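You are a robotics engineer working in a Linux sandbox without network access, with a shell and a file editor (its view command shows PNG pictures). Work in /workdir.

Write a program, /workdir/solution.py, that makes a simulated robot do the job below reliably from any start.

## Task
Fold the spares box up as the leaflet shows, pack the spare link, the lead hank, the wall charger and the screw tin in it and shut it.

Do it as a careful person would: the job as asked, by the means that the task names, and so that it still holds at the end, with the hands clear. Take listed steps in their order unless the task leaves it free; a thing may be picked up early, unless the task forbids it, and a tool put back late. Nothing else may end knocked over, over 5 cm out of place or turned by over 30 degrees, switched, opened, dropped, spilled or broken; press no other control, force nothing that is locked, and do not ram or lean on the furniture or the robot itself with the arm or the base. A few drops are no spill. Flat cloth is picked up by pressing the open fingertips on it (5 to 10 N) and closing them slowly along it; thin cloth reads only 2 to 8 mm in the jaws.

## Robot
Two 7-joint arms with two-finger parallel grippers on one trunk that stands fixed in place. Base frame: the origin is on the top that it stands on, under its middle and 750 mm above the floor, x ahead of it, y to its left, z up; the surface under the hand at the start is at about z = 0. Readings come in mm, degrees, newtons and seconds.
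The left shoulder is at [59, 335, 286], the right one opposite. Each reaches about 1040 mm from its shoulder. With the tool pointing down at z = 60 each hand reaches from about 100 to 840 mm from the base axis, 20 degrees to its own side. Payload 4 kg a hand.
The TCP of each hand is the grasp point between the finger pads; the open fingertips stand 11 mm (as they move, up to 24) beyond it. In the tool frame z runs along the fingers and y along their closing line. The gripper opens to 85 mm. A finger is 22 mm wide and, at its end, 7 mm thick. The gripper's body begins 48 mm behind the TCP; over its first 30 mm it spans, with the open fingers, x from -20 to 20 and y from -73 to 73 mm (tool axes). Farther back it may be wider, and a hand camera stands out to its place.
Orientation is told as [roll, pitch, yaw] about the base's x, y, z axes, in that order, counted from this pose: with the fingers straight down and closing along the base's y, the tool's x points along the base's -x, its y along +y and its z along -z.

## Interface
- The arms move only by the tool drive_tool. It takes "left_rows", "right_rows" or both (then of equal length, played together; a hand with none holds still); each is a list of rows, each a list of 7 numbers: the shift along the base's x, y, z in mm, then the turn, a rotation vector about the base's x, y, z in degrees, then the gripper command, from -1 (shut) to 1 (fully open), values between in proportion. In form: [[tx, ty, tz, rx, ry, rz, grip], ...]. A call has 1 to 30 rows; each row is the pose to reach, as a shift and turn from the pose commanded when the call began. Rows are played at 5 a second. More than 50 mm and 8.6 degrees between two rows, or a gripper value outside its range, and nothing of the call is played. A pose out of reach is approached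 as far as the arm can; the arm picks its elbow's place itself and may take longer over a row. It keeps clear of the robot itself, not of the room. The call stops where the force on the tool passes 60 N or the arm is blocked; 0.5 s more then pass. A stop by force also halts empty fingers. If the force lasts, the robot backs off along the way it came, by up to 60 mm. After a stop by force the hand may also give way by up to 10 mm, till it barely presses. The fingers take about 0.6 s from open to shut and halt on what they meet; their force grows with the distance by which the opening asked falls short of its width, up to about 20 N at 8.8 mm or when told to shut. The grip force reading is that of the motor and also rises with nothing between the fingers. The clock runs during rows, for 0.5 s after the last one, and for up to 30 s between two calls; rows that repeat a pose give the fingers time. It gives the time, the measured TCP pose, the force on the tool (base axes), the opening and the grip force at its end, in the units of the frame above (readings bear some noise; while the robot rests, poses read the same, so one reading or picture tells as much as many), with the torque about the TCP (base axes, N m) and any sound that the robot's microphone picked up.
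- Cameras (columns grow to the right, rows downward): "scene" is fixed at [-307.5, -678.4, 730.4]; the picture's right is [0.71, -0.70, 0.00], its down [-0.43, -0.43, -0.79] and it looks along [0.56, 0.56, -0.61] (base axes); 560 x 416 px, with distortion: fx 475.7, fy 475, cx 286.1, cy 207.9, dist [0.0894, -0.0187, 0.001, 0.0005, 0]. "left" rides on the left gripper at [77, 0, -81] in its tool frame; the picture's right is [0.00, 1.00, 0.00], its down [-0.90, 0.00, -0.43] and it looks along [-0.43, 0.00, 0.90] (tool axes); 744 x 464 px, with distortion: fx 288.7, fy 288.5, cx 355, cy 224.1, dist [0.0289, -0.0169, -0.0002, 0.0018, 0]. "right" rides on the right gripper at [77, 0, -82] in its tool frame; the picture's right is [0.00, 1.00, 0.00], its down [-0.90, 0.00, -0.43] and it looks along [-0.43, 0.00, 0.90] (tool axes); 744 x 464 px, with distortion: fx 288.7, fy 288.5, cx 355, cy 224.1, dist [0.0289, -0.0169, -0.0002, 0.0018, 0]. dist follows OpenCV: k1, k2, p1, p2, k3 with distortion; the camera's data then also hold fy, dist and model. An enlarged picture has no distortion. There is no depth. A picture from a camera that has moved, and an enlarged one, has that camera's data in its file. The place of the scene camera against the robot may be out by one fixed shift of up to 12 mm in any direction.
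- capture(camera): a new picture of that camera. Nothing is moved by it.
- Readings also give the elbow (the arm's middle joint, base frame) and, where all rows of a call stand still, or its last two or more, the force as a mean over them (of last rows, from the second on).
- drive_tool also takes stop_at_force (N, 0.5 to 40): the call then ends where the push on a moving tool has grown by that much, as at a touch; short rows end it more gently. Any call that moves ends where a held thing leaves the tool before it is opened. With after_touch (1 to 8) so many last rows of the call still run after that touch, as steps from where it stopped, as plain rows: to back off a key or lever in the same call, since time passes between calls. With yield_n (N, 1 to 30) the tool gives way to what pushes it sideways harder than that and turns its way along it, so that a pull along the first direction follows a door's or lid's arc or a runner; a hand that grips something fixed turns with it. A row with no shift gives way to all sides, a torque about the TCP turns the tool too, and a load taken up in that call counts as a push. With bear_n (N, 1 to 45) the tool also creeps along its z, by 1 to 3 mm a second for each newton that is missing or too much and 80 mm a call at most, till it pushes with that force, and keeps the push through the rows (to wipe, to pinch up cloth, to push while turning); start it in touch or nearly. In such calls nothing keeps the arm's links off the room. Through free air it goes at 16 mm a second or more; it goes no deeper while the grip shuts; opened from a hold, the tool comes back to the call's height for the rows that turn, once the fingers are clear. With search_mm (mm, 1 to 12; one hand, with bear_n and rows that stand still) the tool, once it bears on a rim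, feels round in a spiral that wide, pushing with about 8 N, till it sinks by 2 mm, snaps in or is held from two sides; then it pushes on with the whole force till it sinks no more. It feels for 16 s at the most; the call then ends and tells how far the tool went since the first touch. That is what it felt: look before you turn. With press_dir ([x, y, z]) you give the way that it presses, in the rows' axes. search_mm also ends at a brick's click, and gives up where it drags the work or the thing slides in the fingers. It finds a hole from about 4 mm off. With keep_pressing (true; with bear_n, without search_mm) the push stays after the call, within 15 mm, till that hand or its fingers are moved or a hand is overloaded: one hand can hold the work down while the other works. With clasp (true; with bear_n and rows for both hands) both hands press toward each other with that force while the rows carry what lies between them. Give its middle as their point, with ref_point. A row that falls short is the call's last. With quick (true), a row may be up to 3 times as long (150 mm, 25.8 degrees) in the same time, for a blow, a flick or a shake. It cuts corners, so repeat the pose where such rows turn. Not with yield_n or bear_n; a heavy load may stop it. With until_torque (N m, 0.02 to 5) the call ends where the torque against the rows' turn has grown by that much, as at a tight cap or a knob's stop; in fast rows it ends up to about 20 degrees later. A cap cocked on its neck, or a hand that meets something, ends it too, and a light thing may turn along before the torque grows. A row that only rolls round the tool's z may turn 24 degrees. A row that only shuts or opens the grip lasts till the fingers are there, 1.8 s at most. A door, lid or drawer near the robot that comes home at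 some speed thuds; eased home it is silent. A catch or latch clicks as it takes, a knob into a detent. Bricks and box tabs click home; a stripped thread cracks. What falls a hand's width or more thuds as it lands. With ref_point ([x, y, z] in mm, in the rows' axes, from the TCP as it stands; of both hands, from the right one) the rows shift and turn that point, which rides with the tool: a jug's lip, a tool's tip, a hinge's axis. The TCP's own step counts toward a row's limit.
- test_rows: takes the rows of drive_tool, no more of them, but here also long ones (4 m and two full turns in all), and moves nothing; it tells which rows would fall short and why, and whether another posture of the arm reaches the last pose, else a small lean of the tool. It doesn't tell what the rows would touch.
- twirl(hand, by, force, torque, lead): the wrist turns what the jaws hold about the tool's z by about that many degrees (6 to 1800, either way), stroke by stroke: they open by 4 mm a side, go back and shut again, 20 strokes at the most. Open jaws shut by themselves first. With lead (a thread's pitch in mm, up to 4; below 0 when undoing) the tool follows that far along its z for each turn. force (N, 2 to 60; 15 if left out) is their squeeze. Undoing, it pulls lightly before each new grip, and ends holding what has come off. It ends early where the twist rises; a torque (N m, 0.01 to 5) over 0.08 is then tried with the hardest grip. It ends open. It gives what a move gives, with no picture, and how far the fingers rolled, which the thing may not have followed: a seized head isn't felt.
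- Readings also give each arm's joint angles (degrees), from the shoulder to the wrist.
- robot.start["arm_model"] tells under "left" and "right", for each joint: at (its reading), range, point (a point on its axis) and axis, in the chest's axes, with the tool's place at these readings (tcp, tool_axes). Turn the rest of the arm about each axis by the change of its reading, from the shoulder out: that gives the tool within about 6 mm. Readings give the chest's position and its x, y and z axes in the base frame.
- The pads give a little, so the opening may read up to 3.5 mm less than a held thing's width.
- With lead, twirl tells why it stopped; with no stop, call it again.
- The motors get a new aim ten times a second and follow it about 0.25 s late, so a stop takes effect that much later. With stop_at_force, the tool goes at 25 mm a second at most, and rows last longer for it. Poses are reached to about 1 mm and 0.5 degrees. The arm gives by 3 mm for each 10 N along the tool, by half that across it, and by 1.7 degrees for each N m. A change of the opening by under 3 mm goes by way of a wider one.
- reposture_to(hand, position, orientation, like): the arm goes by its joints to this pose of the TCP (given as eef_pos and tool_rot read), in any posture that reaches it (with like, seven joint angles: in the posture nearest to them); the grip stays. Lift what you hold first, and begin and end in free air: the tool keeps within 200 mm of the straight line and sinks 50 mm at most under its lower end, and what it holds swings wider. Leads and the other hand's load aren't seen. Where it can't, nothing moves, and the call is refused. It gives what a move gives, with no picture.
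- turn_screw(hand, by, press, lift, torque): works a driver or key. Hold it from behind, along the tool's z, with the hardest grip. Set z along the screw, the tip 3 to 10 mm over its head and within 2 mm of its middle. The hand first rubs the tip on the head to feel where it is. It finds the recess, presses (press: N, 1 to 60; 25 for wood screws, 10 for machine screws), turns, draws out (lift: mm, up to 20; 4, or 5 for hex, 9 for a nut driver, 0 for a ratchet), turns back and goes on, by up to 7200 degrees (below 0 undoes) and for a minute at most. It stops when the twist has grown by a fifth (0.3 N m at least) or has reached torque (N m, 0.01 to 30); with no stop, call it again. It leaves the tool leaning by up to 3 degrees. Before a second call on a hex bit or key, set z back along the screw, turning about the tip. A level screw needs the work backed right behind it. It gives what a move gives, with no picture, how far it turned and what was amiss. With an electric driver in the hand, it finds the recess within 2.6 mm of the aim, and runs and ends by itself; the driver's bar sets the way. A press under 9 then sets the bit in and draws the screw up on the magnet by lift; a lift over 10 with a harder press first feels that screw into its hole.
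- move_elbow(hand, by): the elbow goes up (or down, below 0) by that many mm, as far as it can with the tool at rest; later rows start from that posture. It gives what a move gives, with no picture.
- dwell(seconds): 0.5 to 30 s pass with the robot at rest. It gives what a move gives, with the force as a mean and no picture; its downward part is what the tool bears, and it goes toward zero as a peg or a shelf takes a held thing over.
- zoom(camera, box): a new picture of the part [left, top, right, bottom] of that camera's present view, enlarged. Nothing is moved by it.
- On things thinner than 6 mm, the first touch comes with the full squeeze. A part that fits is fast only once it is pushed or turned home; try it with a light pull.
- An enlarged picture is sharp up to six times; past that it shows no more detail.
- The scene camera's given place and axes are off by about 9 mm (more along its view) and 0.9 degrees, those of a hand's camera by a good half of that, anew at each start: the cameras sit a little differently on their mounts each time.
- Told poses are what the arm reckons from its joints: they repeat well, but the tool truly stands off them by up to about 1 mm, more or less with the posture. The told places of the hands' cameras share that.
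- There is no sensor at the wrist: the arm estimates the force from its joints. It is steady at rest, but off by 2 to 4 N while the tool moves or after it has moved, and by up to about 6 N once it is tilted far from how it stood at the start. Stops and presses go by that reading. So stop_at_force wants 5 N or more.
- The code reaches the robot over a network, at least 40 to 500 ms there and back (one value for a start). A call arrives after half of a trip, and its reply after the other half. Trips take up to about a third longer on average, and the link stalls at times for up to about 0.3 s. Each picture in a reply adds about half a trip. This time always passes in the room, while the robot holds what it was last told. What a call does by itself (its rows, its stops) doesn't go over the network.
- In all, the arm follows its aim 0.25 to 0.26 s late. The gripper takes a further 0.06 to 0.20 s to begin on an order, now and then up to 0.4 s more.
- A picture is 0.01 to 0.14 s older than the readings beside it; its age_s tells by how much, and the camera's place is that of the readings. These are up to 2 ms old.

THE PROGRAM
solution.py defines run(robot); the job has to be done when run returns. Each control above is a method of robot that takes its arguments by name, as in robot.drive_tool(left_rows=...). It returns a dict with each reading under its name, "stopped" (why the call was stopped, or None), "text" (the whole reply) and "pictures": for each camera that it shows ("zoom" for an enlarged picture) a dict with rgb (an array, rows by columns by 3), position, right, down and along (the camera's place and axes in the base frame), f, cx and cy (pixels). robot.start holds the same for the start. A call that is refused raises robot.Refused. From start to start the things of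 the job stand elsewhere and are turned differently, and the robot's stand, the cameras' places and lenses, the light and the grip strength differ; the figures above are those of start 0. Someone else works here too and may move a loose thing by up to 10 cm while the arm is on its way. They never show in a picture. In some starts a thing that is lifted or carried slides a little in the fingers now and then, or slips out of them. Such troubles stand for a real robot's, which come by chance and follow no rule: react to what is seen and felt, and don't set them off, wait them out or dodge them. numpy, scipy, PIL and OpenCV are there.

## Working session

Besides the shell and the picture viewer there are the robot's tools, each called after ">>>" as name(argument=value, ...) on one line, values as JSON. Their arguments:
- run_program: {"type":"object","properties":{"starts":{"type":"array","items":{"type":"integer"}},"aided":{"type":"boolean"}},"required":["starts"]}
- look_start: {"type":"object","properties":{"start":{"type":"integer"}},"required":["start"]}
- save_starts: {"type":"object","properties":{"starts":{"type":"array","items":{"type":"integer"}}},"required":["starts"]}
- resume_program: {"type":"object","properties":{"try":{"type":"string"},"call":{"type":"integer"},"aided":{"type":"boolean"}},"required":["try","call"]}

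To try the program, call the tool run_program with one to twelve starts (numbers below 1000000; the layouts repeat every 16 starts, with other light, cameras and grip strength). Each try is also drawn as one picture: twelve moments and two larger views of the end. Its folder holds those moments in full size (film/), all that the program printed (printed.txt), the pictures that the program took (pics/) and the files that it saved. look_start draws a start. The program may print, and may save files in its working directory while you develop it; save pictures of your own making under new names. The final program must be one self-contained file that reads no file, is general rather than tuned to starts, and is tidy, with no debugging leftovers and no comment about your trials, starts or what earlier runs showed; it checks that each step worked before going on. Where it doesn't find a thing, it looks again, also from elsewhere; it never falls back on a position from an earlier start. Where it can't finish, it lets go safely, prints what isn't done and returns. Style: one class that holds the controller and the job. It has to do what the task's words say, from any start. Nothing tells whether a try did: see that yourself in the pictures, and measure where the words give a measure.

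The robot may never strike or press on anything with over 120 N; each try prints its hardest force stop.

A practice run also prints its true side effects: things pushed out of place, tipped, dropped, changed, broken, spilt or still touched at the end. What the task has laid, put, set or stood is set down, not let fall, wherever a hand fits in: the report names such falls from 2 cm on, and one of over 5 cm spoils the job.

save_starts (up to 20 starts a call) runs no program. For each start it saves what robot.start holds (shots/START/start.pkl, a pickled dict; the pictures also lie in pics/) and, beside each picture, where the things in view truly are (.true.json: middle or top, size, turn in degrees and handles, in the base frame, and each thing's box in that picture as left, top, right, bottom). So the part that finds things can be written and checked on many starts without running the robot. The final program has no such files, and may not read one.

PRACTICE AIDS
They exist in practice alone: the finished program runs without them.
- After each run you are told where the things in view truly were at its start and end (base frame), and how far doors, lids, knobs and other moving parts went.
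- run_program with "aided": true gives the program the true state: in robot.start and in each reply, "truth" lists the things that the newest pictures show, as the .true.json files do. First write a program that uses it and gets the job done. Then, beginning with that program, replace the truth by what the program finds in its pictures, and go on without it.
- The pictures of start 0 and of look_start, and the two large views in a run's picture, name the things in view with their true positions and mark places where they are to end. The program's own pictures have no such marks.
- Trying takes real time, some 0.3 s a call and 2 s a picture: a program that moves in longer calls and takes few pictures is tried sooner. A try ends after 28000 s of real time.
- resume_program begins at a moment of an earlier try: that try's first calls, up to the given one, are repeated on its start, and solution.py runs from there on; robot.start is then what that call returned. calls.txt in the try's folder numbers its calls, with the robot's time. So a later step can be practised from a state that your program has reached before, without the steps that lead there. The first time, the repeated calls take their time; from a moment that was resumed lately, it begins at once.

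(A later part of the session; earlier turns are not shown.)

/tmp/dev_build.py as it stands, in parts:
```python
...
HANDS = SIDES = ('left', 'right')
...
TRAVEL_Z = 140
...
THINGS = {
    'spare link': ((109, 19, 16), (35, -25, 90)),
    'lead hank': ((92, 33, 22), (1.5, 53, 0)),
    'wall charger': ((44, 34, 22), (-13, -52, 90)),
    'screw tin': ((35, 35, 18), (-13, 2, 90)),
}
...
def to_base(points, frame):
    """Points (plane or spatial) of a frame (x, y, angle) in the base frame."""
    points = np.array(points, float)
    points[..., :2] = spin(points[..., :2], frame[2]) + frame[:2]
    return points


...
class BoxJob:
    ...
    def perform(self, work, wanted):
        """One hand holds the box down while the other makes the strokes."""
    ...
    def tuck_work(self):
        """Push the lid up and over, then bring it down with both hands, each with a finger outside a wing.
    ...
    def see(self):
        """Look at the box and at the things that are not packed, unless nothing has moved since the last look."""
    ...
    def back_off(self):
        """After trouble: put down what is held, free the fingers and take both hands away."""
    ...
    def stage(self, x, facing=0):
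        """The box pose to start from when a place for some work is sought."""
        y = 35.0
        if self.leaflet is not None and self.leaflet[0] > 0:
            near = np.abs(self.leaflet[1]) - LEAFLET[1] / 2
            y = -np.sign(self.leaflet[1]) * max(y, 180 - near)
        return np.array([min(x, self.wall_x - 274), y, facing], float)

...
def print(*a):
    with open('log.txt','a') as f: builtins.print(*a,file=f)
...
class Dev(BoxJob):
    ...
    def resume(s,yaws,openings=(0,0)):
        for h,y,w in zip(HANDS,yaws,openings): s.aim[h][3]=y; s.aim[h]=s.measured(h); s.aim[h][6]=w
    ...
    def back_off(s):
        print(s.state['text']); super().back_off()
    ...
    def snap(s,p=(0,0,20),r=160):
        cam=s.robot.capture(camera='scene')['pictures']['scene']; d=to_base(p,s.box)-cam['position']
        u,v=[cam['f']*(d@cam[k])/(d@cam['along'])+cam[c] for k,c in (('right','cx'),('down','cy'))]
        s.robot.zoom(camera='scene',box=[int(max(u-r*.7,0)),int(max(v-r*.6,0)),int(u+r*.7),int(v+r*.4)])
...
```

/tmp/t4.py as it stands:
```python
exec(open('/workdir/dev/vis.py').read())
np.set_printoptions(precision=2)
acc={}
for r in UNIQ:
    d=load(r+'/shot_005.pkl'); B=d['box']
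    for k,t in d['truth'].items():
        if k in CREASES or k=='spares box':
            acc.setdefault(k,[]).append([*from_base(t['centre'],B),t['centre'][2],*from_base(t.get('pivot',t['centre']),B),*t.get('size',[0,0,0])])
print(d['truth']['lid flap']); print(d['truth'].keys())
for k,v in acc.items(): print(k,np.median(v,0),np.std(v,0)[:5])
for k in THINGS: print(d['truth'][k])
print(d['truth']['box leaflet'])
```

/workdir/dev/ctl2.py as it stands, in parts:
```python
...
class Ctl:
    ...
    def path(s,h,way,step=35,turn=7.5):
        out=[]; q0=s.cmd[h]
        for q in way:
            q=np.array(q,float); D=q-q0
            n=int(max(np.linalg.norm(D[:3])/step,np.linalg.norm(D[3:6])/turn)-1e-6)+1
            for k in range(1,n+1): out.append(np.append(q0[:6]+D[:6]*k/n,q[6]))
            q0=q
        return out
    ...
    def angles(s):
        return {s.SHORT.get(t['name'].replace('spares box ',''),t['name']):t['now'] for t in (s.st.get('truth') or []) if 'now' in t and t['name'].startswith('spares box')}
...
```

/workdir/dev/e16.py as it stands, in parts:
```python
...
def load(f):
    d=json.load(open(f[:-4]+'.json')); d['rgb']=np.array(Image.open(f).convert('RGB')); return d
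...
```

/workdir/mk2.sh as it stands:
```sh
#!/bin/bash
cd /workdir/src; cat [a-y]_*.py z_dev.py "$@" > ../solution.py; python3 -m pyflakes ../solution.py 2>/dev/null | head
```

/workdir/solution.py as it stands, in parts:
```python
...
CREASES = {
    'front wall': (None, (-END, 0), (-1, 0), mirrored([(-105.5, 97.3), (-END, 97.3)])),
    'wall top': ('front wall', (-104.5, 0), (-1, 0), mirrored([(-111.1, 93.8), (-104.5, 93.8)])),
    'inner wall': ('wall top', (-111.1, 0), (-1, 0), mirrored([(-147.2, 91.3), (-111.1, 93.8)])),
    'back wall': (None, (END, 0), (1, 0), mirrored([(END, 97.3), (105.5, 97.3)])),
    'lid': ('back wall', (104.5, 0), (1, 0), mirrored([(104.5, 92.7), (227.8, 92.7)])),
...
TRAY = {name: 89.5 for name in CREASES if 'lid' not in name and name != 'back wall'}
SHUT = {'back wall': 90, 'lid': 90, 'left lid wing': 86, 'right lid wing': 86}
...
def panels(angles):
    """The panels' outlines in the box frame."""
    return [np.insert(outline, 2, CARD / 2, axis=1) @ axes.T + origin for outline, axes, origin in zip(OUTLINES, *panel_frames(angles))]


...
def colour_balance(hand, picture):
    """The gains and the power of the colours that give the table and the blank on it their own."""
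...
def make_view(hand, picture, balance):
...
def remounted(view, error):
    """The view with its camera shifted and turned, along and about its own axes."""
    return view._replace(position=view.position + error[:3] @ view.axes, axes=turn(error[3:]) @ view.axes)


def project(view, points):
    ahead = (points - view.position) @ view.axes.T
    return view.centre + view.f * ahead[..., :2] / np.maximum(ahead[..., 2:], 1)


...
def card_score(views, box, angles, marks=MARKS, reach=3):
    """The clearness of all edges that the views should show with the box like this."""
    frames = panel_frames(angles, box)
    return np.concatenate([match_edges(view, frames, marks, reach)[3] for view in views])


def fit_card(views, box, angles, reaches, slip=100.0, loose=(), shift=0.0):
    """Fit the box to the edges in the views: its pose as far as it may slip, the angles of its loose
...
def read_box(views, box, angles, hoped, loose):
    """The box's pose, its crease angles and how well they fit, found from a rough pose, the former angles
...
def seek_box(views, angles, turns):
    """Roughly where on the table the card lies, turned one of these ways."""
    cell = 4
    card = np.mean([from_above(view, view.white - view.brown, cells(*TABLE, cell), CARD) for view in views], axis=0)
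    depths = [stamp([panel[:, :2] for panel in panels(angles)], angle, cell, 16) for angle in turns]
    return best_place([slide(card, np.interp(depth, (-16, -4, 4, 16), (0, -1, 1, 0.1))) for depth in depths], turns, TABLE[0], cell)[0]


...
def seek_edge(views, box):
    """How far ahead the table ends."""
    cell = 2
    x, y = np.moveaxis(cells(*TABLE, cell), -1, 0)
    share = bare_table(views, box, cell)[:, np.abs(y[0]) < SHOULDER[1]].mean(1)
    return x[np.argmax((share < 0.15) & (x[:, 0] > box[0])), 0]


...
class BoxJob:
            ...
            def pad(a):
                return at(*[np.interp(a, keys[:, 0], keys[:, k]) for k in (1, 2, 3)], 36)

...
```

```bash
cd /workdir; d=runs/091_start110; ls $d/pics | grep png | sort -n | awk -F_ '$1>500' | tr '\n' ' '; echo; awk '$1>470' $d/calls.txt | awk '{printf "%s:%s:%s ", $1,$2,substr($4,1,4)}'; python3 - <<'E'
import glob
from PIL import Image, ImageDraw
d='/workdir/runs/091_start110'
z=sorted(glob.glob(d+'/pics/*_zoom.png'),key=lambda f:int(f.split('/')[-1].split('_')[0]))
z=z[-12:]
W,H=380,260
im=Image.new('RGB',(W*4,H*3))
for k,f in enumerate(z):
    a=Image.open(f); a.thumbnail((W,H)); x,y=(k%4)*W,(k//4)*H
    im.paste(a,(x,y)); ImageDraw.Draw(im).text((x+3,y+3),f.split('/')[-1],fill=(255,255,0))
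im.save('/workdir/dev/z110.png')
E
cat src/z_dev.py; cat src/t4.py; head -40 src/t10.py
```

```text
501_right.png 502_zoom.png 503_zoom.png 505_right.png 519_left.png 520_right.png 521_zoom.png 522_zoom.png 526_left.png 534_left.png 535_right.png 536_zoom.png 537_zoom.png 540_right.png 553_left.png 554_right.png 555_zoom.png 556_zoom.png 558_right.png 572_left.png 573_right.png 574_zoom.png 575_zoom.png 579_left.png 587_left.png 588_right.png 589_zoom.png 590_zoom.png 593_right.png 613_left.png 614_right.png 615_zoom.png 616_zoom.png 
471:1307.2:zoom 472:1312.4:repo 473:1316.7:repo 474:1318.4:driv 475:1318.7:capt 476:1320.2:driv 477:1321.8:driv 478:1324.6:driv 479:1325.9:driv 480:1328.1:driv 481:1332.0:repo 482:1334.1:repo 483:1334.4:capt 484:1334.9:capt 485:1335.5:zoom 486:1336.0:zoom 487:1340.8:repo 488:1341.1:capt 489:1343.4:driv 490:1344.5:driv 491:1354.6:repo 492:1356.4:driv 493:1359.4:driv 494:1363.4:driv 495:1365.8:driv 496:1367.7:driv 497:1378.6:repo 498:1380.2:driv 499:1381.6:driv 500:1385.6:repo 501:1385.9:capt 502:1386.3:capt 503:1386.7:zoom 504:1387.3:zoom 505:1395.1:repo 506:1395.4:capt 507:1397.7:driv 508:1398.7:driv 509:1409.9:repo 510:1411.5:driv 511:1414.3:driv 512:1418.3:driv 513:1420.7:driv 514:1422.4:driv 515:1433.5:repo 516:1435.0:driv 517:1436.5:driv 518:1440.5:repo 519:1440.8:capt 520:1441.2:capt 521:1441.6:zoom 522:1442.0:zoom 523:1446.7:repo 524:1450.5:repo 525:1452.3:driv 526:1452.6:capt 527:1454.2:driv 528:1455.7:driv 529:1458.4:driv 530:1459.7:driv 531:1462.3:driv 532:1465.8:repo 533:1467.8:repo 534:1468.1:capt 535:1468.6:capt 536:1469.0:zoom 537:1469.5:zoom 538:1475.6:repo 539:1476.8:driv 540:1477.1:capt 541:1479.5:driv 542:1480.4:driv 543:1483.0:repo 544:1485.1:driv 545:1489.9:driv 546:1491.2:driv 547:1493.0:driv 548:1496.4:driv 549:1498.6:driv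 550:1501.6:driv 551:1503.6:driv 552:1505.9:driv 553:1507.6:driv 554:1510.0:driv 555:1512.0:driv 556:1515.1:repo 557:1517.4:driv 558:1519.8:repo 559:1520.1:capt 560:1520.5:capt 561:1520.9:zoom 562:1521.3:zoom 

import builtins, time
def print(*a):
    with open('log.txt','a') as f: builtins.print(*a,file=f)
np.set_printoptions(suppress=True,precision=1,linewidth=200)
SHORT={'left side':'SL','right side':'SR','left front ear':'eLF','right front ear':'eRF','left back ear':'eLB','right back ear':'eRB','front wall':'h1','wall top':'h2','inner wall':'h3','back wall':'BW','lid':'lid','lid flap':'flap','left lid wing':'WL','right lid wing':'WR'}
class Dev(BoxJob):
    verbose=True; spy=False
    def __init__(s,robot):
        s.calls=0; super().__init__(Counter(robot,s)); s.truth={}; s.last={}; s.note(s.state); s.infold=False
    def resume(s,yaws,openings=(0,0)):
        for h,y,w in zip(HANDS,yaws,openings): s.aim[h][3]=y; s.aim[h]=s.measured(h); s.aim[h][6]=w
    def note(s,r):
        s.now=set()
        for t in r.get('truth') or []: n=t['name'].replace('spares box ',''); s.truth[n]=t; s.now.add(n)
        if 'lid' in s.now and 'back wall' not in s.now and s.box is not None and 'pivot' in s.truth['lid']:
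            p=s.truth['lid']['pivot']; B=s.true_box(); b=np.degrees(np.arctan2(p[2]-1.5,from_base(p,s.box if B is None else B)[0]-END))
            if p[2]>3: s.truth['back wall']=dict(s.truth.get('back wall',{}),now=round(b,1)); s.now.add('BWx')
    def true_box(s):
        L={'spares box':(0,0),'back wall':(66.6,0),'front wall':(-66.6,0),'left side':(0,96.45),'right side':(0,-96.45)}
        for n,q,par in (('lid',(104.5,0),['back wall']),('lid flap',(227.5,0),['back wall','lid'])):
            if all(k in s.truth and abs(s.truth[k]['now'])<2 for k in par): L[n]=q
        ks=[k for k in L if k in s.now]
        if len(ks)<2: return None
        A=np.array([L[k] for k in ks],float); P=np.array([s.truth[k].get('pivot',s.truth[k]['centre'])[:2] for k in ks])
        a=np.degrees(np.angle((((P-P.mean(0))@[1,1j])*np.conj((A-A.mean(0))@[1,1j])).sum()))
        return np.array([*(P.mean(0)-spin(A.mean(0),a)),a])
    def go(s,hand,poses,step=35.,**o):
        n=len(s.heard)
        try: return super().go(hand,poses,step,**o)
        finally:
            r=s.state; s.note(r); now=s.now
            if s.spy and r[hand+'_eef_pos'][2]<200 and abs(r[hand+'_eef_pos'][2]-140)>2: s.note(s.robot.capture(camera='scene')); s.now|=now
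            a={SHORT[k]:s.truth[k]['now'] for k in s.truth if k in SHORT}
            ch=' '.join('%s=%.0f'%(k,v) for k,v in sorted(a.items()) if abs(v-s.last.get(k,0))>1.9 and not s.last.__setitem__(k,v))
            b=s.true_box()
            if b is not None and not np.allclose(s.last.get('box',0),b,atol=1.5): s.last['box']=b; ch+=' box'+str(b)
            m=s.measured(hand); B=s.box if s.box is not None else np.zeros(3)
            g=lambda v:'('+','.join('%.0f'%x for x in v)+')'
            F=np.array(r[hand+'_wrist_force']); e=m[:3]-s.aim[hand][:3]
            if s.verbose and (m[2]<240 or ch or r['stopped']): print('%4.0f %s p%s e%s F%s w%.0f g%.0f'%(r['time'],hand[0],g([*from_base(m,B),m[2]]),g([*spin(e[:2],-B[2]),e[2]]),g([*spin(F[:2],-B[2]),F[2]]),r[hand+'_gripper_width'],r[hand+'_grip_force']),(r['stopped'] or '')[:70],s.heard[n:],'>>',ch)
    def drive(s,paths,**o):
        if len(paths)==1: return super().drive(paths,**o)
        try: return super().drive(paths,**o)
        finally:
            r=s.state; s.note(r)
            if s.spy: s.snap((20,0,50),70); s.note(s.robot.capture(camera='scene'))
            a={SHORT[k]:s.truth[k]['now'] for k in s.truth if k in SHORT}
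            ch=' '.join('%s=%.0f'%(k,v) for k,v in sorted(a.items()) if abs(v-s.last.get(k,0))>.9 and not s.last.__setitem__(k,v))
            g=lambda v:'('+','.join('%.0f'%x for x in v)+')'; B=s.box
            print('%4.0f'%r['time'],*['%s p%s F%s'%(h[0],g([*from_base(s.measured(h),B),s.measured(h)[2]]),g(r[h+'_wrist_force'])) for h in HANDS],(r['stopped'] or '')[:70],[l for l in r['text'].splitlines() if l.startswith('heard')],'>>',ch,s.true_box())
    def swing(s,hand,pose):
        t=s.state['time']; a=s.aim[hand]
        try: ok=super().swing(hand,pose)
        except Trouble: print(s.state['text']); raise
        s.note(s.state)
        print('%4.0f %s swing'%(s.state['time'],hand[0]),ok,a[:4],'->',pose[:6],'dt %.1f'%(s.state['time']-t),'e',(s.measured(hand)-pose)[:6],'dq',(s.state[hand+'_joint angles']-posture(hand,pose)).round())
        return ok
    def back_off(s):
        print(s.state['text']); super().back_off()
    def set_up(s,work,wanted):
        t=time.process_time(); c=super().set_up(work,wanted)
        print('  cast',c[0],'start',c[1][0][0],'hold',c[2],'press',c[3],'box',s.box,'cpu %.1f'%(time.process_time()-t)); return c
    def move_box(s,goal,*a):
        print('  move box',s.box,'->',goal,*a); return super().move_box(goal,*a)
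    def snap(s,p=(0,0,20),r=160):
        cam=s.robot.capture(camera='scene')['pictures']['scene']; d=to_base(p,s.box)-cam['position']
        u,v=[cam['f']*(d@cam[k])/(d@cam['along'])+cam[c] for k,c in (('right','cx'),('down','cy'))]
        s.robot.zoom(camera='scene',box=[int(max(u-r*.7,0)),int(max(v-r*.6,0)),int(u+r*.7),int(v+r*.4)])
    def until(s,what,*a):
        print('==',what,'call',s.calls); s.spy=False; return super().until(what,*a)
    def plan_carry(s,name,goals):
        t=time.process_time(); p=super().plan_carry(name,goals)
        print('  carry',name,s.things[name],p and (p[0],p[1][0],p[1][-1]),'cpu %.1f'%(time.process_time()-t)); return p
    def logsee(s,views,fit=None):
        b=s.true_box(); a={SHORT[k]:(s.angles[k],s.truth[k]['now']) for k in CREASES if k in s.truth}
        print('  seen',s.box,'err',None if b is None else wrap(s.box-b),'q %.2f'%card_score(views,s.box,s.angles).mean(),' '.join('%s=%.0f/%.0f'%(k,*v) for k,v in a.items() if max(map(abs,v))>2))
    def view(s,hand):
        r=s.robot.capture(camera=hand); s.note(r); return s.to_view(hand,r['pictures'][hand])
    def see_box(s,views):
        super().see_box(views); s.logsee(views)
    def see_things(s,views):
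        super().see_things(views)
        e={n:np.array([*(p[:2]-s.truth[n]['centre'][:2]),wrap(p[2]-s.truth[n]['yaw'],180)*(n!='screw tin')]) for n,p in s.things.items() if n in s.truth and n not in s.packed}
        bad={n:v for n,v in e.items() if np.abs(v).max()>3.5}; miss=[n for n in THINGS if n not in s.things]
        if bad or miss: print('  THINGS',bad,'missing',miss)
    def survey(s):
        super().survey(); b=s.true_box()
        print('survey',s.box,'err',None if b is None else wrap(s.box-b),'edge',s.edge_x,s.wall_x,'leaflet',s.leaflet,s.truth.get('box leaflet',{}).get('centre'),s.mounts,s.home_errors,'call',s.calls)
class Counter:
    def __init__(s,robot,owner): s.r=robot; s.o=owner; s.start=robot.start; s.Refused=robot.Refused
    def __getattr__(s,n):
        f=getattr(s.r,n)
        def g(*a,**k):
            s.o.calls+=1
            try: return f(*a,**k)
            except s.Refused as e: print('REFUSED',n,e); raise
        return g
def run(robot):
    c=Dev(robot); c.do()
    c.state=c.robot.dwell(seconds=20); c.note(c.robot.capture(camera='scene'))
    print('END calls',c.calls,c.state['time'],'cpu %.0f'%time.process_time(),{k:c.truth.get(k,{}).get('now') for k in ('lid','back wall','lid flap','left lid wing','right lid wing')})
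class T(Dev):
    only=None
    def room(s,hand,poses,balls=None):
        r=super().room(hand,poses,balls); return r if s.only in (None,hand) else r*0-99
def run(robot):
    c=T(robot); c.verbose=False
    rng=np.random.default_rng(int(abs(robot.start['left_eef_pos'][0])*10))
    flipped='box leaflet' not in c.truth or c.truth['box leaflet']['centre'][0]<0
    side=-1 if flipped else 1
    if not flipped: c.wall_x=490; c.leaflet=np.array([*c.truth['box leaflet']['centre'][:2],c.truth['box leaflet']['yaw']+90.])
    else: c.leaflet=np.array([-115,350,0.])
    c.edge_x=486; c.box=np.array([160,35,0.]); c.angles.update(TRAY); c.angles.update({'left lid wing':46,'right lid wing':46,'lid flap':90})
    for h in HANDS: c.go(h,[changed(c.aim[h],z=max(c.aim[h][2],330))])
    c.go_home(); n=0
    while n<22:
        name=list(THINGS)[rng.integers(4)]
        pose=np.array([rng.uniform(-30,170),side*rng.uniform(170,350),rng.uniform(0,180)]); body=thing_balls(name,pose)
        g=(from_stand(body)-body[:,3]).min()
        if g<2 or g>50 or body[:,0].min()<-50: continue
        n+=1
        for hand in HANDS:
            c.things={name:pose}; c.only=hand
            p=c.plan_carry(name,c.places_in_box(name)) or c.plan_carry(name,c.free_spots(name,[c.box])); c.only=None
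            if p is None: print('RES',name,pose,hand,'none'); continue
            _,path,span=p; stage='way'
            b=hand_balls([changed(path[0],z=z,opening=span+16) for z in (path[0,2]+26,90,140)])
            info='base %s pole %.0f wrist %s span %.0f'%((from_stand(b)-b[...,3]).min(1).round(),from_pole(hand,changed(path[0],z=140)),wrists(changed(path[0],z=140)).round(),np.linalg.norm(arm_line(hand,path[0])))
            try:
                c.make_way(hand,path); stage='travel'
                c.travel(hand,changed(path[0],z=120,opening=span+16)); stage='down'
                c.go(hand,[changed(path[0],z=path[0,2]+26,opening=span+16)]); stage='carry'
                t=c.robot.test_rows(**{hand+'_rows':c.rows(hand,np.array([changed(path[0],opening=span+16)]))})['text']
                path[:,6]=span
                c.go(hand,[*path[1:-1],changed(path[-1],z=path[-1,2]+24)],25); stage='home'
                c.go_home(hand); print('RES',name,pose,hand,'own' if SIGN[hand]==side else 'cross','OK',path[0].round(),info,t[:150].replace('\n',' '))
            except Trouble as e:
                print('RES',name,pose,hand,'own' if SIGN[hand]==side else 'cross','FAIL',stage,e,path[0].round(),info,[l for l in c.state['text'].splitlines() if 'short' in l],'berth',c.berth)
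                c.berth=4
                try: c.back_off()
                except Trouble as e: print('back off failed',e)
```

View /workdir/dev/z110.png

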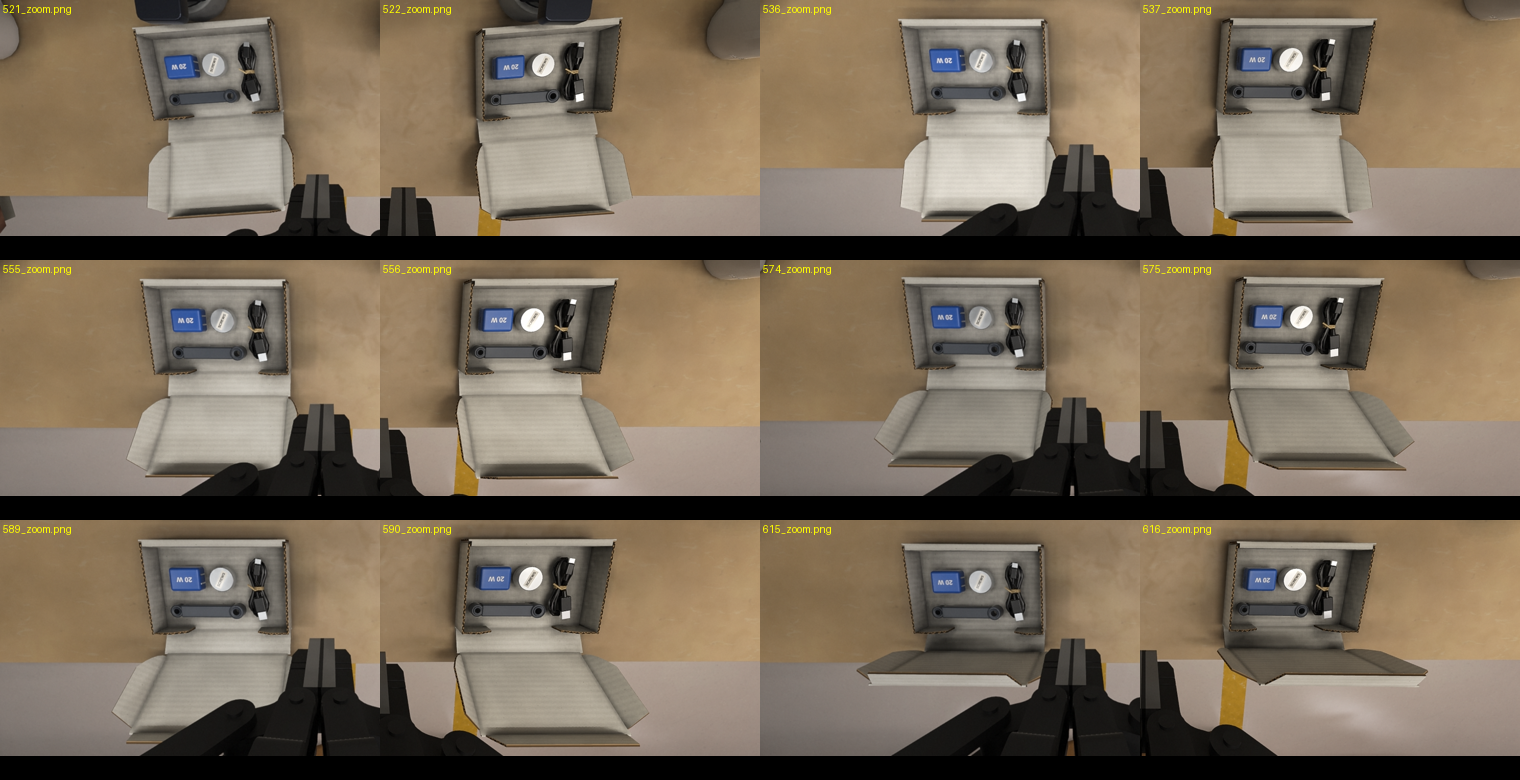

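```bash
cd /workdir; d=runs/091_start110; ls $d/film; ls $d/pics | grep png | sort -n | head -40 | tr '\n' ' '; cat $d/pics/589_zoom.json; echo; cat fake.py | head -70; ls dev
```

```text
00_0s.png
01_58s.png
02_118s.png
03_148s.png
04_246s.png
05_341s.png
06_507s.png
07_718s.png
08_980s.png
09_1145s.png
10_1341s.png
11_1522s.png
000_left.png 000_right.png 000_scene.png 009_left.png 010_right.png 013_left.png 014_right.png 018_left.png 021_left.png 024_left.png 028_right.png 031_right.png 034_right.png 037_left.png 038_right.png 039_zoom.png 040_zoom.png 041_left.png 043_right.png 044_zoom.png 045_zoom.png 049_right.png 068_left.png 069_right.png 071_zoom.png 072_zoom.png 078_right.png 091_left.png 092_right.png 093_zoom.png 094_zoom.png 099_right.png 108_left.png 109_right.png 110_zoom.png 111_zoom.png 114_left.png 132_left.png 133_right.png 134_zoom.png {"position": [152.0, 190.2, 427.1], "right": [-0.0008, 1.0, -0.0015], "down": [0.9725, 0.0011, 0.233], "along": [0.233, -0.0013, -0.9725], "f": 567.2, "cx": 644.5, "cy": 184.3, "age_s": 0.04}
import sys,json,glob,pickle,time,builtins,traceback
sys.path.insert(0,'/workdir')
import solution as S
from solution import *
print=builtins.print
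S.print=builtins.print
from dev.arm import fk,track,LIM
POSE=json.load(open('/workdir/dev/true_pose.json'))
def layout(n):
    T={}
    for f in glob.glob(f'/workdir/shots/{n}/pics/*.true.json'):
        d=json.load(open(f)); d=d if isinstance(d,list) else d.get('things',d)
        for t in d: T[t['name']]=t
    th={k:np.array([*T[k]['centre'][:2],T[k]['yaw']],float) for k in THINGS if k in T}
    guess={0:('screw tin',(130,-215,0)),4:('screw tin',(150,-230,0)),7:('screw tin',(150,-220,0)),11:('screw tin',(200,-215,0)),14:('spare link',(200,-220,170))}
    if n in guess: th[guess[n][0]]=np.array(guess[n][1],float)
    if n==4: th['wall charger']=np.array([40,-200,-80.])
    t=T.get('box leaflet'); lf=np.array([*t['centre'][:2],t['yaw']+90.]) if t else np.array([-200,400,0.])
    return np.array(POSE[str(n)]),th,lf
def elbow(hand,pose):
    s=np.array([59,335*SIGN[hand],286.]); w=wrists(pose); d=np.linalg.norm(w-s); e=(w-s)/d
    a=(421**2-315**2+d*d)/(2*d); h=np.sqrt(max(421**2-a*a,0)); up=np.array([0,0.3*SIGN[hand],1.]); up-=up@e*e
    return s+a*e+h*up/np.linalg.norm(up)
def links(hand,q):
    pt=fk(hand,q)[3]; return np.vstack([np.linspace(pt[1],pt[3],10),np.linspace(pt[3],pt[5],9)[1:]])
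class R:
    Refused=KeyError
    def reposture_to(s,hand,position,orientation,like):
        c=s.c; q=track(hand,like,[c.target]*2)[-1][0]; q0=np.array(c.state[hand+'_joint angles']); c.nset+=1; c.calls+=1
        path=np.array([fk(hand,q0+(q-q0)*t)[0] for t in np.linspace(0,1,12)]); a,b=path[0],path[-1]
        t=np.clip((path-a)@(b-a)/max((b-a)@(b-a),1),0,1); dev=np.linalg.norm(path-a-t[:,None]*(b-a),axis=1).max(); sink=min(a[2],b[2])-path[:,2].min()
        o=links(OTHER[hand],c.state[OTHER[hand]+'_joint angles']); arms=min(np.linalg.norm(links(hand,q0+(q-q0)*t)[:,None]-o,axis=2).min() for t in np.linspace(0,1,8))
        for k,v in (('dev',-dev),('sink',-sink),('arms',arms),('lim',np.minimum(q-LIM[:,0],LIM[:,1]-q)[[0,1,2,4,5,6]].min())):
            if v<c.worst.get(k,(1e9,))[0]: c.worst[k]=(round(v),c.stepname,hand,c.aim[hand].round(),c.target.round(),q0.round(),q.round())
        c.state[hand+'_joint angles']=q; c.state[hand+'_elbow']=links(hand,q)[9]; c.state['stopped']=None; return c.state
    def dwell(s,seconds): return s.c.state
    def __init__(s,n): s.start=pickle.load(open(f'/workdir/shots/{n}/start.pkl','rb'))
EFFECT={'side':82,'lid wing':46,'lid flap':89,'back ear':90,'front ear':88,'inner wall':80,'back wall':19}
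class Fake(BoxJob):
    def __init__(s,n,verbose=True):
        super().__init__(R(n)); s.state=dict(s.state); s.box,s.things,s.leaflet=layout(n); s.rows_n=0; s.calls=0; s.v=verbose; s.ev=[]; s.width=3; s.robot.c=s; s.worst={}; s.stepname=''; s.nset=0
        if abs(wrap(s.box[2]))<90: s.wall_x=497; s.edge_x=483
        else: s.edge_x=337
    def say(s,*a):
        if s.v: print('   ',*a)
    def measured(s,hand): return s.aim[hand].copy() if hasattr(s,'_box') else super().measured(hand)
    def go(s,hand,poses,step=35.,carrying=False,**o):
        p=in_steps(s.aim[hand],poses,step); s.rows_n+=len(p); s.calls+=(len(p)+19)//20; s.aim[hand]=p[-1]
        tr=track(hand,s.state[hand+'_joint angles'],p); q=tr[-1][0]; s.state[hand+'_joint angles']=q
        o=links(OTHER[hand],s.state[OTHER[hand]+'_joint angles'])
        for (qq,err),pose in zip(tr,p):
            L=links(hand,qq); m=np.minimum(qq-LIM[:,0],LIM[:,1]-qq); m[3]+=10
            for k,v in (('err',-err),('lim',m.min()),('post',np.hypot(L[:,0],L[:,1]).min()),('arms',np.linalg.norm(L[:,None]-o,axis=2).min()),('elbow z',L[9,2]),('j2',qq[1])):
                if v<s.worst.get(k,(1e9,))[0]: s.worst[k]=(round(v),s.stepname,hand,pose.round(),qq.round())
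        s.state[hand+'_elbow']=links(hand,q)[9]; s.state[hand+'_gripper_width']=max(p[-1,6],s.width); s.heard+=' click click'
        return False
    def drive(s,paths,**o):
        for h,p in paths.items(): s.go(h,p)
        return False
    def travel(s,hand,goal):
        try: super().travel(hand,goal)
        except Trouble:
            s.say('NO WAY',hand,s.aim[hand],goal,'other',s.aim[OTHER[hand]],s.room(hand,goal)); raise
    def swing(s,hand,pose): s.target=pose; return super().swing(hand,pose)
    def survey(s):
        s.go_home()
    jolt=None
    def see(s): s.go_home()
    def nudge(s):
        g=s.jolt
arm.py
base.py
cover.py
ctl.py
ctl2.py
e1.py
e10.py
e11.py
e12.py
e13.py
e14.py
e15.py
e16.py
e17.py
e18.py
e19.py
e2.py
e20.py
e21.py
e22.py
e23.py
e3.py
e4.py
e5.py
e6.py
e7.py
e8.py
e9.py
ends.png
ends.py
evalbox.py
evalleaf.py
evalthing.py
m.png
m72.png
m74.png
m74b.png
miss.png
miss.py
ops.py
ops2.py
shots.py
stagemap.py
true_local.json
true_pose.json
vis.py
z110.png
```

```bash
cd /workdir; cat > dev/replay110.py <<'E'
import sys,json,glob,pickle
sys.path.insert(0,'/workdir')
from solution import *
from PIL import Image
np.set_printoptions(suppress=True,precision=1,linewidth=200)
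d='/workdir/runs/091_start110/pics/'
def pic(n):
    f=glob.glob(d+'%03d_*.png'%n)[0]; p=json.load(open(f[:-3]+'json')); p['rgb']=np.array(Image.open(f).convert('RGB')); return p
bal={'left':colour_balance('left',pic(9)),'right':colour_balance('right',pic(10))}
V=lambda h,n: make_view(h,pic(n),bal[h])
ang=dict.fromkeys(CREASES,0.)
views=[V('left',9),V('right',10),V('left',13),V('right',14)]
box,_,err=fit_card(views,seek_box(views,ang,range(-180,180,4)),ang,(16,12,8,5,3),shift=5)
edge=seek_edge(views[:2],box)
views=[V('left',n) for n in (18,21,24)]+[V('right',n) for n in (28,31,34)]
box,_,mounts=fit_card(views,box,ang,(24,16,12,8,8,5,5,3,3),shift=5)
views=[remounted(V(h,n),mounts[h]) for h,n in (('left',39),('right',40))]
home=fit_card(views,box,ang,(12,8,5,3,3),slip=0,shift=3)[2]
print(box,edge,mounts,home)
ang.update(TRAY); ang.update({'left lid wing':46,'right lid wing':46,'lid flap':90})
loose={'left lid wing','right lid wing','lid flap'}
box=np.array([130,35,0.])
st={}
for n,hoped,rough in ((521,{},None),(536,{},(165,35,0)),(555,{'back wall':22,'lid':2},None),(574,{'back wall':37,'lid':2},None),(589,{},(215,35,0)),(615,{**SHUT,'lid':72},None)):
    views=[remounted(V(h,k),mounts[h]+home[h]) for h,k in (('left',n),('right',n+1))]
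    loose|=set(hoped)
    box,ang,q=read_box(views,box if rough is None else np.array(rough,float),ang,hoped,loose)
    print(n,box,'%.2f'%q,{k:round(v,1) for k,v in ang.items() if k in loose})
    st[n]=(box.tolist(),{k:float(v) for k,v in ang.items()})
json.dump(dict(bal={h:[b[0].tolist(),float(b[1])] for h,b in bal.items()},mounts={h:m.tolist() for h,m in mounts.items()},home={h:m.tolist() for h,m in home.items()},edge=float(edge),st=st),open('/workdir/dev/s110.json','w'))
E
python3 dev/replay110.py; grep -h "seen" runs/088_start1022/log.txt | tail -7 | cut -c1-300
```

```text
[186.5  -4.6 173.8] 348.0 {'left': array([ 3.6,  5. , -8.3, -0.2,  0.2,  0. ]), 'right': array([ 0.8, -3. ,  1.7, -0.5, -0.2,  0. ])} {'left': array([-0.4,  0.3,  0.6, -0. ,  0. ,  0. ]), 'right': array([ 0.1,  0.1,  0.8, -0. , -0. , -0. ])}
521 [127.9  23.6   4.1] 0.58 {'lid flap': np.float64(88.1), 'left lid wing': np.float64(59.9), 'right lid wing': np.float64(120.0)}
536 [175.6  34.7   0.1] 0.55 {'lid flap': np.float64(91.0), 'left lid wing': np.float64(59.9), 'right lid wing': np.float64(120.0)}
555 [175.7  36.4   0.1] 0.63 {'back wall': np.float64(26.2), 'lid': np.float64(10.8), 'lid flap': np.float64(91.2), 'left lid wing': np.float64(59.5), 'right lid wing': np.float64(48.1)}
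574 [175.7  37.8  -0.4] 0.70 {'back wall': np.float64(32.4), 'lid': np.float64(20.7), 'lid flap': np.float64(81.7), 'left lid wing': np.float64(60.4), 'right lid wing': np.float64(48.1)}
589 [215.   35.2   0.1] 0.58 {'back wall': np.float64(31.5), 'lid': np.float64(22.0), 'lid flap': np.float64(82.7), 'left lid wing': np.float64(60.3), 'right lid wing': np.float64(47.0)}
615 [212.6  36.9  -0.4] 0.65 {'back wall': np.float64(26.5), 'lid': np.float64(61.0), 'lid flap': np.float64(79.5), 'left lid wing': np.float64(35.1), 'right lid wing': np.float64(30.6)}
  seen [130.9  21.2   4.9] err [1.  0.1 0.1] q 0.81 h1=90/89 h2=90/90 h3=90/89 flap=93/91 SL=90/89 eLF=90/90 eLB=90/89 WL=46/46 SR=90/89 eRF=90/90 eRB=90/90 WR=46/46
  seen [130.7  21.4   4.9] err [0.8 0.3 0.1] q 0.81 h1=90/89 h2=90/90 h3=90/89 flap=93/91 SL=90/89 eLF=90/90 eLB=90/89 WL=45/46 SR=90/89 eRF=90/90 eRB=90/90 WR=46/46
  seen [131.   23.    4.6] err [ 0.8  0.1 -0.1] q 0.83 h1=90/89 h2=90/90 h3=90/89 BW=21/22 flap=92/90 SL=90/89 eLF=90/90 eLB=90/89 WL=45/46 SR=90/89 eRF=90/90 eRB=90/90 WR=46/46
  seen [130.8  23.7   4.6] err [ 0.9  0.1 -0.1] q 0.76 h1=90/89 h2=90/90 h3=90/89 BW=32/34 lid=4/1 flap=92/91 SL=90/89 eLF=90/90 eLB=90/89 WL=46/45 SR=90/89 eRF=90/90 eRB=90/90 WR=46/46
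  seen [214.2  35.5   0.3] err [ 0.5  0.1 -0. ] q 0.71 h1=90/89 h2=90/90 h3=90/89 BW=32/34 lid=3/0 flap=92/91 SL=90/89 eLF=90/90 eLB=90/89 WL=46/45 SR=90/89 eRF=90/90 eRB=90/90 WR=46/46
  seen [206.7  36.3   0.2] err [ 0.4 -0.  -0.1] q 0.89 h1=90/89 h2=90/90 h3=90/89 BW=92/91 lid=70/71 flap=93/91 SL=90/89 eLF=90/90 eLB=90/90 WL=86/86 SR=90/89 eRF=90/90 eRB=90/90 WR=86/86
  seen [209.   37.    1.1] err [ 0.9  0.3 -0.1] q 0.91 h1=90/89 h2=90/90 h3=90/89 BW=92/91 lid=90/90 flap=93/91 SL=90/89 eLF=90/90 eLB=90/90 WL=86/87 SR=90/89 eRF=90/90 eRB=90/90 WR=86/87
```

```bash
cd /workdir; python3 - <<'E'
import glob,re
for f in sorted(glob.glob('runs/0[678]*_start*/log.txt')):
    L=open(f).read().split('== fold the back wall')
    if len(L)<3: continue
    out=[]
    for l in ('@'.join(L[1:])).splitlines():
        if 'seen' in l and 'BW=' in l:
            x=re.search(r'seen \[ *([-\d.]+)',l).group(1); bw=re.search(r'BW=(\S+)',l).group(1); m=re.search(r' lid=(\S+)',l)
            s='%s,%s'%(bw.split('/')[1],m.group(1).split('/')[1] if m else 0)
            if not out or out[-1][1]!=s: out.append((x[:3],s))
    n=int(f.split('start')[1].split('/')[0])
    print(f.split('/')[1][:3],n,'L%d'%(n%16),' '.join('%s:%s'%o for o in out[:5]))
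E
```

```text
068 6 L6 
074 18 L2 
074 21 L5 
074 24 L8 
074 28 L12 
074 29 L13 
074 31 L15 
076 34 L2 126:22,0 174:19,22 174:27,25 215:26,25 212:87,75
076 35 L3 126:22,0 126:34,1 214:34,0 207:91,72 210:91,90
076 36 L4 153:23,0 152:36,1 194:34,0 187:91,71 189:91,90
076 41 L9 155:21,3 155:35,3 194:34,3 188:90,72 190:90,90
076 43 L11 153:21,4 153:35,5 194:34,5 188:89,67 189:91,90
080 49 L1 154:20,4 154:35,5 204:34,4 197:90,71 199:91,90
080 53 L5 155:22,2 155:36,2 205:35,2 198:90,71 200:91,90
080 54 L6 154:22,0 153:34,0 196:91,72 197:91,90
080 55 L7 155:23,2 155:34,2 198:90,71 200:91,90
080 56 L8 155:20,6 155:35,6 214:34,6 207:91,72 209:91,90
080 60 L12 153:21,0 152:34,0 197:91,72 199:91,90
080 61 L13 156:22,0 155:35,0 204:34,0 199:90,72 201:91,90
080 62 L14 131:22,0 175:21,0 175:31,0 208:90,71 210:90,90
088 1005 L13 155:22,0 155:34,0 197:91,72 199:91,90
088 1022 L14 131:22,0 130:34,1 214:34,0 206:91,71 209:91,90
088 1032 L8 153:21,6 153:34,6 200:90,66 201:91,90
088 1049 L9 154:23,0 154:36,1 204:35,0 198:90,71 200:91,90
088 1079 L7 155:21,0 155:34,0 195:90,71 196:91,90
088 1091 L3 129:22,0 129:35,1 215:34,0 209:90,71 212:91,90
088 71 L7 154:21,2 154:34,2 197:91,71 199:91,90
088 72 L8 154:21,0 154:34,0 198:91,71 200:90,90
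```

```bash
cd /workdir; python3 - <<'E'
import json
s=json.load(open('dev/s110.json'))
open('src/s110.py','w').write('S110='+repr(s)+'''
def revive(robot,cls=None):
    c=(cls or Dev)(robot); S=S110; t=robot.start['time']
    c.resume((0,0))
    for h in HANDS: c.aim[h]=c.home(h)
    c.balances={h:(np.array(b[0]),b[1]) for h,b in S['bal'].items()}
    c.mounts={h:np.array(m) for h,m in S['mounts'].items()}; c.home_errors={h:np.array(m) for h,m in S['home'].items()}
    c.edge_x=S['edge']; c.leaflet=np.array([-120,340,180.])
    box,ang=S['st']['536' if t<1400 else '589' if t<1500 else '615']
    c.box=np.array(box); c.angles=dict(ang); c.packed=list(THINGS)
    if t<1400: c.angles.update({'left lid wing':46,'right lid wing':46})
    c.things={n:np.array([*to_base(v[1][:2],c.box),v[1][2]]) for n,v in THINGS.items()}
    c.loose={'left lid wing','right lid wing','lid flap'}|({'lid','back wall'} if t>1400 else set())
    if t>1400: c.height=TRAVEL_Z+65
    return c
''')
E
cat > src/t11.py <<'E'
class T(Dev):
    def go(s,hand,poses,step=35.,**o):
        if len(poses)>20 and s.spy:
            for k in range(0,len(poses),4): super().go(hand,poses[k:k+4],step,**o)
            s.snap((60,0,60),90); return False
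        return super().go(hand,poses,step,**o)
def run(robot):
    c=revive(robot,T); c.see(); c.spy=True
    try: c.perform(c.tuck_work(),c.stage(215))
    except Trouble as e: print('TROUBLE',e); c.back_off()
    c.see()
E
./mk2.sh s110.py t11.py
```

```text
(no output)
```

>>> resume_program(try="091_start110", call=537, aided=true)

```text
start 110: the program ran to its end; ended at 1471 s after 4 calls; force stops 0; side effects: none; picture: runs/092_start110/film.png
truly, at the start (base frame, mm): spares box middle [186.0, -5.0, 2.0], turned 84.0 degrees; spare link middle [175.0, -209.0, 8.0], turned -147.0 degrees; spares box inside top [185.0, -4.0, 3.0], turned 84.0 degrees; lead hank middle [20.0, -185.0, 11.0], turned -179.0 degrees; wall charger middle [170.0, 177.0, 11.0], turned 86.0 degrees; screw tin middle [118.0, 194.0, 9.0], turned 92.0 degrees; spares box right front ear middle [285.0, 101.0, 2.0], turned to 0.0 degrees (shut 90.0, open 0.0); spares box inner wall middle [316.0, -19.0, 2.0], turned to 0.0 degrees (shut 90.0, open 0.0); spares box right side middle [199.0, 110.0, 2.0], turned to 0.0 degrees (shut 90.0, open 0.0); spares box wall top middle [294.0, -16.0, 2.0], turned to -0.0 degrees (shut 90.0, open 0.0); spares box front wall middle [272.0, -14.0, 2.0], turned to -0.0 degrees (shut 90.0, open 0.0); spares box left front ear middle [260.0, -129.0, 2.0], turned to 0.0 degrees (shut 90.0, open 0.0); spares box right back ear middle [114.0, 119.0, 2.0], turned to 0.0 degrees (shut 90.0, open 0.0); spares box left side middle [174.0, -120.0, 2.0], turned to 0.0 degrees (shut 90.0, open 0.0)
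truly, at the end (base frame, mm): spares box middle [215.0, 35.0, 2.0], turned -90.0 degrees; spare link middle [250.0, 10.0, 11.0], turned -90.0 degrees; spares box inside top [217.0, 35.0, 3.0], turned -90.0 degrees; lead hank middle [216.0, 87.0, 14.0], turned 0.0 degrees; wall charger middle [202.0, -15.0, 14.0], turned -90.0 degrees; screw tin middle [202.0, 37.0, 12.0], turned 152.0 degrees; spares box left lid wing middle [342.0, 137.0, 77.0], turned to 47.9 degrees (shut 90.0, open 0.0); spares box lid flap middle [379.0, 36.0, 135.0], turned to 49.4 degrees (shut 90.0, open 0.0); spares box right lid wing middle [343.0, -66.0, 77.0], turned to 46.3 degrees (shut 90.0, open 0.0); spares box left side middle [215.0, 132.0, 21.0], turned to 89.1 degrees (shut 90.0, open 0.0); spares box left back ear middle [278.0, 111.0, 21.0], turned to 89.6 degrees (shut 90.0, open 0.0); spares box lid middle [350.0, 36.0, 69.0], turned to 33.3 degrees (shut 90.0, open 0.0); spares box wall top middle [152.0, 35.0, 40.0], turned to 89.5 degrees (shut 90.0, open 0.0); spares box right side middle [215.0, -61.0, 21.0], turned to 89.2 degrees (shut 90.0, open 0.0); spares box right front ear middle [152.0, -38.0, 21.0], turned to 89.5 degrees (shut 90.0, open 0.0); spares box inner wall middle [155.0, 35.0, 21.0], turned to 89.4 degrees (shut 90.0, open 0.0)
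truly, parts that move: spares box right front ear turns from 90 (shut) to 0 (open) degrees: 0 at the start, -74 to 165 on the way, 89.5 at the end; spares box inner wall turns from 90 (shut) to 0 (open) degrees: 0 at the start, -0.1 to 154.8 on the way, 89.4 at the end; spares box right side turns from 90 (shut) to 0 (open) degrees: 0 at the start, 0 to 160.2 on the way, 89.2 at the end; spares box wall top turns from 90 (shut) to 0 (open) degrees: -0 at the start, -0 to 92 on the way, 89.5 at the end; spares box front wall turns from 90 (shut) to 0 (open) degrees: -0 at the start, -0.3 to 90.8 on the way, 89.2 at the end; spares box left front ear turns from 90 (shut) to 0 (open) degrees: 0 at the start, -78 to 163.7 on the way, 89.5 at the end; spares box right back ear turns from 90 (shut) to 0 (open) degrees: 0 at the start, -73.9 to 172 on the way, 89.8 at the end; spares box left side turns from 90 (shut) to 0 (open) degrees: 0 at the start, 0 to 160.6 on the way, 89.1 at the end
```

```bash
cd /workdir; cat runs/092_start110/log.txt runs/092_start110/printed.txt | cut -c1-300; ls runs/092_start110/pics; tail -3 runs/092_start110/calls.txt
```

```text
  seen [214.9  35.1   0.1] err [-0.1 -0.2  0.1] q 0.71 h2=90/90 BW=28/24 lid=27/33 flap=59/49 SL=90/89 eLF=90/90 eLB=90/90 WL=60/48 SR=90/89 eRF=90/90 WR=48/46
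TROUBLE there is no room to work on the box
1.92 times; it has an f, cx and cy of its own
591_zoom.json
591_zoom.png
592_left.json
592_left.png
593_right.json
593_right.png
594_zoom.json
594_zoom.png
595_zoom.json
595_zoom.png
539 1470.3 s capture
540 1470.7 s zoom
541 1471.1 s zoom
```

```bash
cd /workdir; cp src_bak12/final_v2.py solution.py; cat > dev/r110b.py <<'E'
import sys,json,glob,pickle
sys.path.insert(0,'/workdir')
from solution import *
from PIL import Image
np.set_printoptions(suppress=True,precision=1,linewidth=200)
d='/workdir/runs/091_start110/pics/'
S=json.load(open('/workdir/dev/s110.json'))
def pic(n):
    f=glob.glob(d+'%03d_*.png'%n)[0]; p=json.load(open(f[:-3]+'json')); p['rgb']=np.array(Image.open(f).convert('RGB')); return p
bal={h:(np.array(b[0]),b[1]) for h,b in S['bal'].items()}
def VV(n): return [remounted(make_view(h,pic(k),bal[h]),np.add(S['mounts'][h],S['home'][h])) for h,k in (('left',n),('right',n+1))]
ang=dict.fromkeys(CREASES,0.); ang.update(TRAY); ang.update({'left lid wing':46,'right lid wing':46,'lid flap':90})
loose={'left lid wing','right lid wing','lid flap'}
show=lambda a:{k:round(float(v)) for k,v in a.items() if 'lid' in k or k=='back wall'}
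if __name__=='__main__':
  box,a,q=read_box(VV(536),np.array([175,35,0.]),ang,{},loose); print(536,box,q,show(a))
  loose|={'back wall','lid'}
  views=VV(555)
  for prior in (ang,a):
    b2,a2,q=read_box(views,box,prior,{'back wall':22,'lid':2},loose); print(555,b2,q,show(a2))
  for bw,l in ((0,0),(0,28),(5,22),(10,16),(16,8),(22,0),(22,5),(26,11),(22,15),(15,25),(10,30),(5,36)):
    print(bw,l,round(card_score(views,b2,{**ang,'back wall':bw,'lid':l}).sum()))
  tiles=[]
  for v in views:
    im=np.uint8(np.clip(v.rgb,0,255)).copy()
    for A,col in (({**ang,'back wall':22},(255,0,0)),(a2,(0,0,255))):
        for p in panels(A)[4:7]+[panels(A)[k] for k in (10,14)]: cv2.polylines(im,[np.int32(project(v,to_base(p,b2)))],True,col,1)
    w=np.uint8(np.dstack([v.white,v.white,v.white])*255)
    tiles.append(np.hstack([im,w]))
  W=max(t.shape[1] for t in tiles)
  Image.fromarray(np.vstack([np.pad(t,((0,0),(0,W-t.shape[1]),(0,0))) for t in tiles])).save('/workdir/dev/o110.png')
E
python3 dev/r110b.py
```

```text
536 [175.6  34.7   0.1] 0.5560775636813641 {'back wall': 0, 'lid': 0, 'lid flap': 91, 'left lid wing': 46, 'right lid wing': 115}
555 [175.7  36.4   0.1] 0.6697330275960217 {'back wall': 19, 'lid': 23, 'lid flap': 85, 'left lid wing': 48, 'right lid wing': 47}
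555 [175.8  36.4   0.1] 0.6609126774511445 {'back wall': 23, 'lid': 15, 'lid flap': 88, 'left lid wing': 46, 'right lid wing': 48}
0 0 276
0 28 326
5 22 282
10 16 269
16 8 282
22 0 288
22 5 287
26 11 403
22 15 383
15 25 327
10 30 288
5 36 307
```

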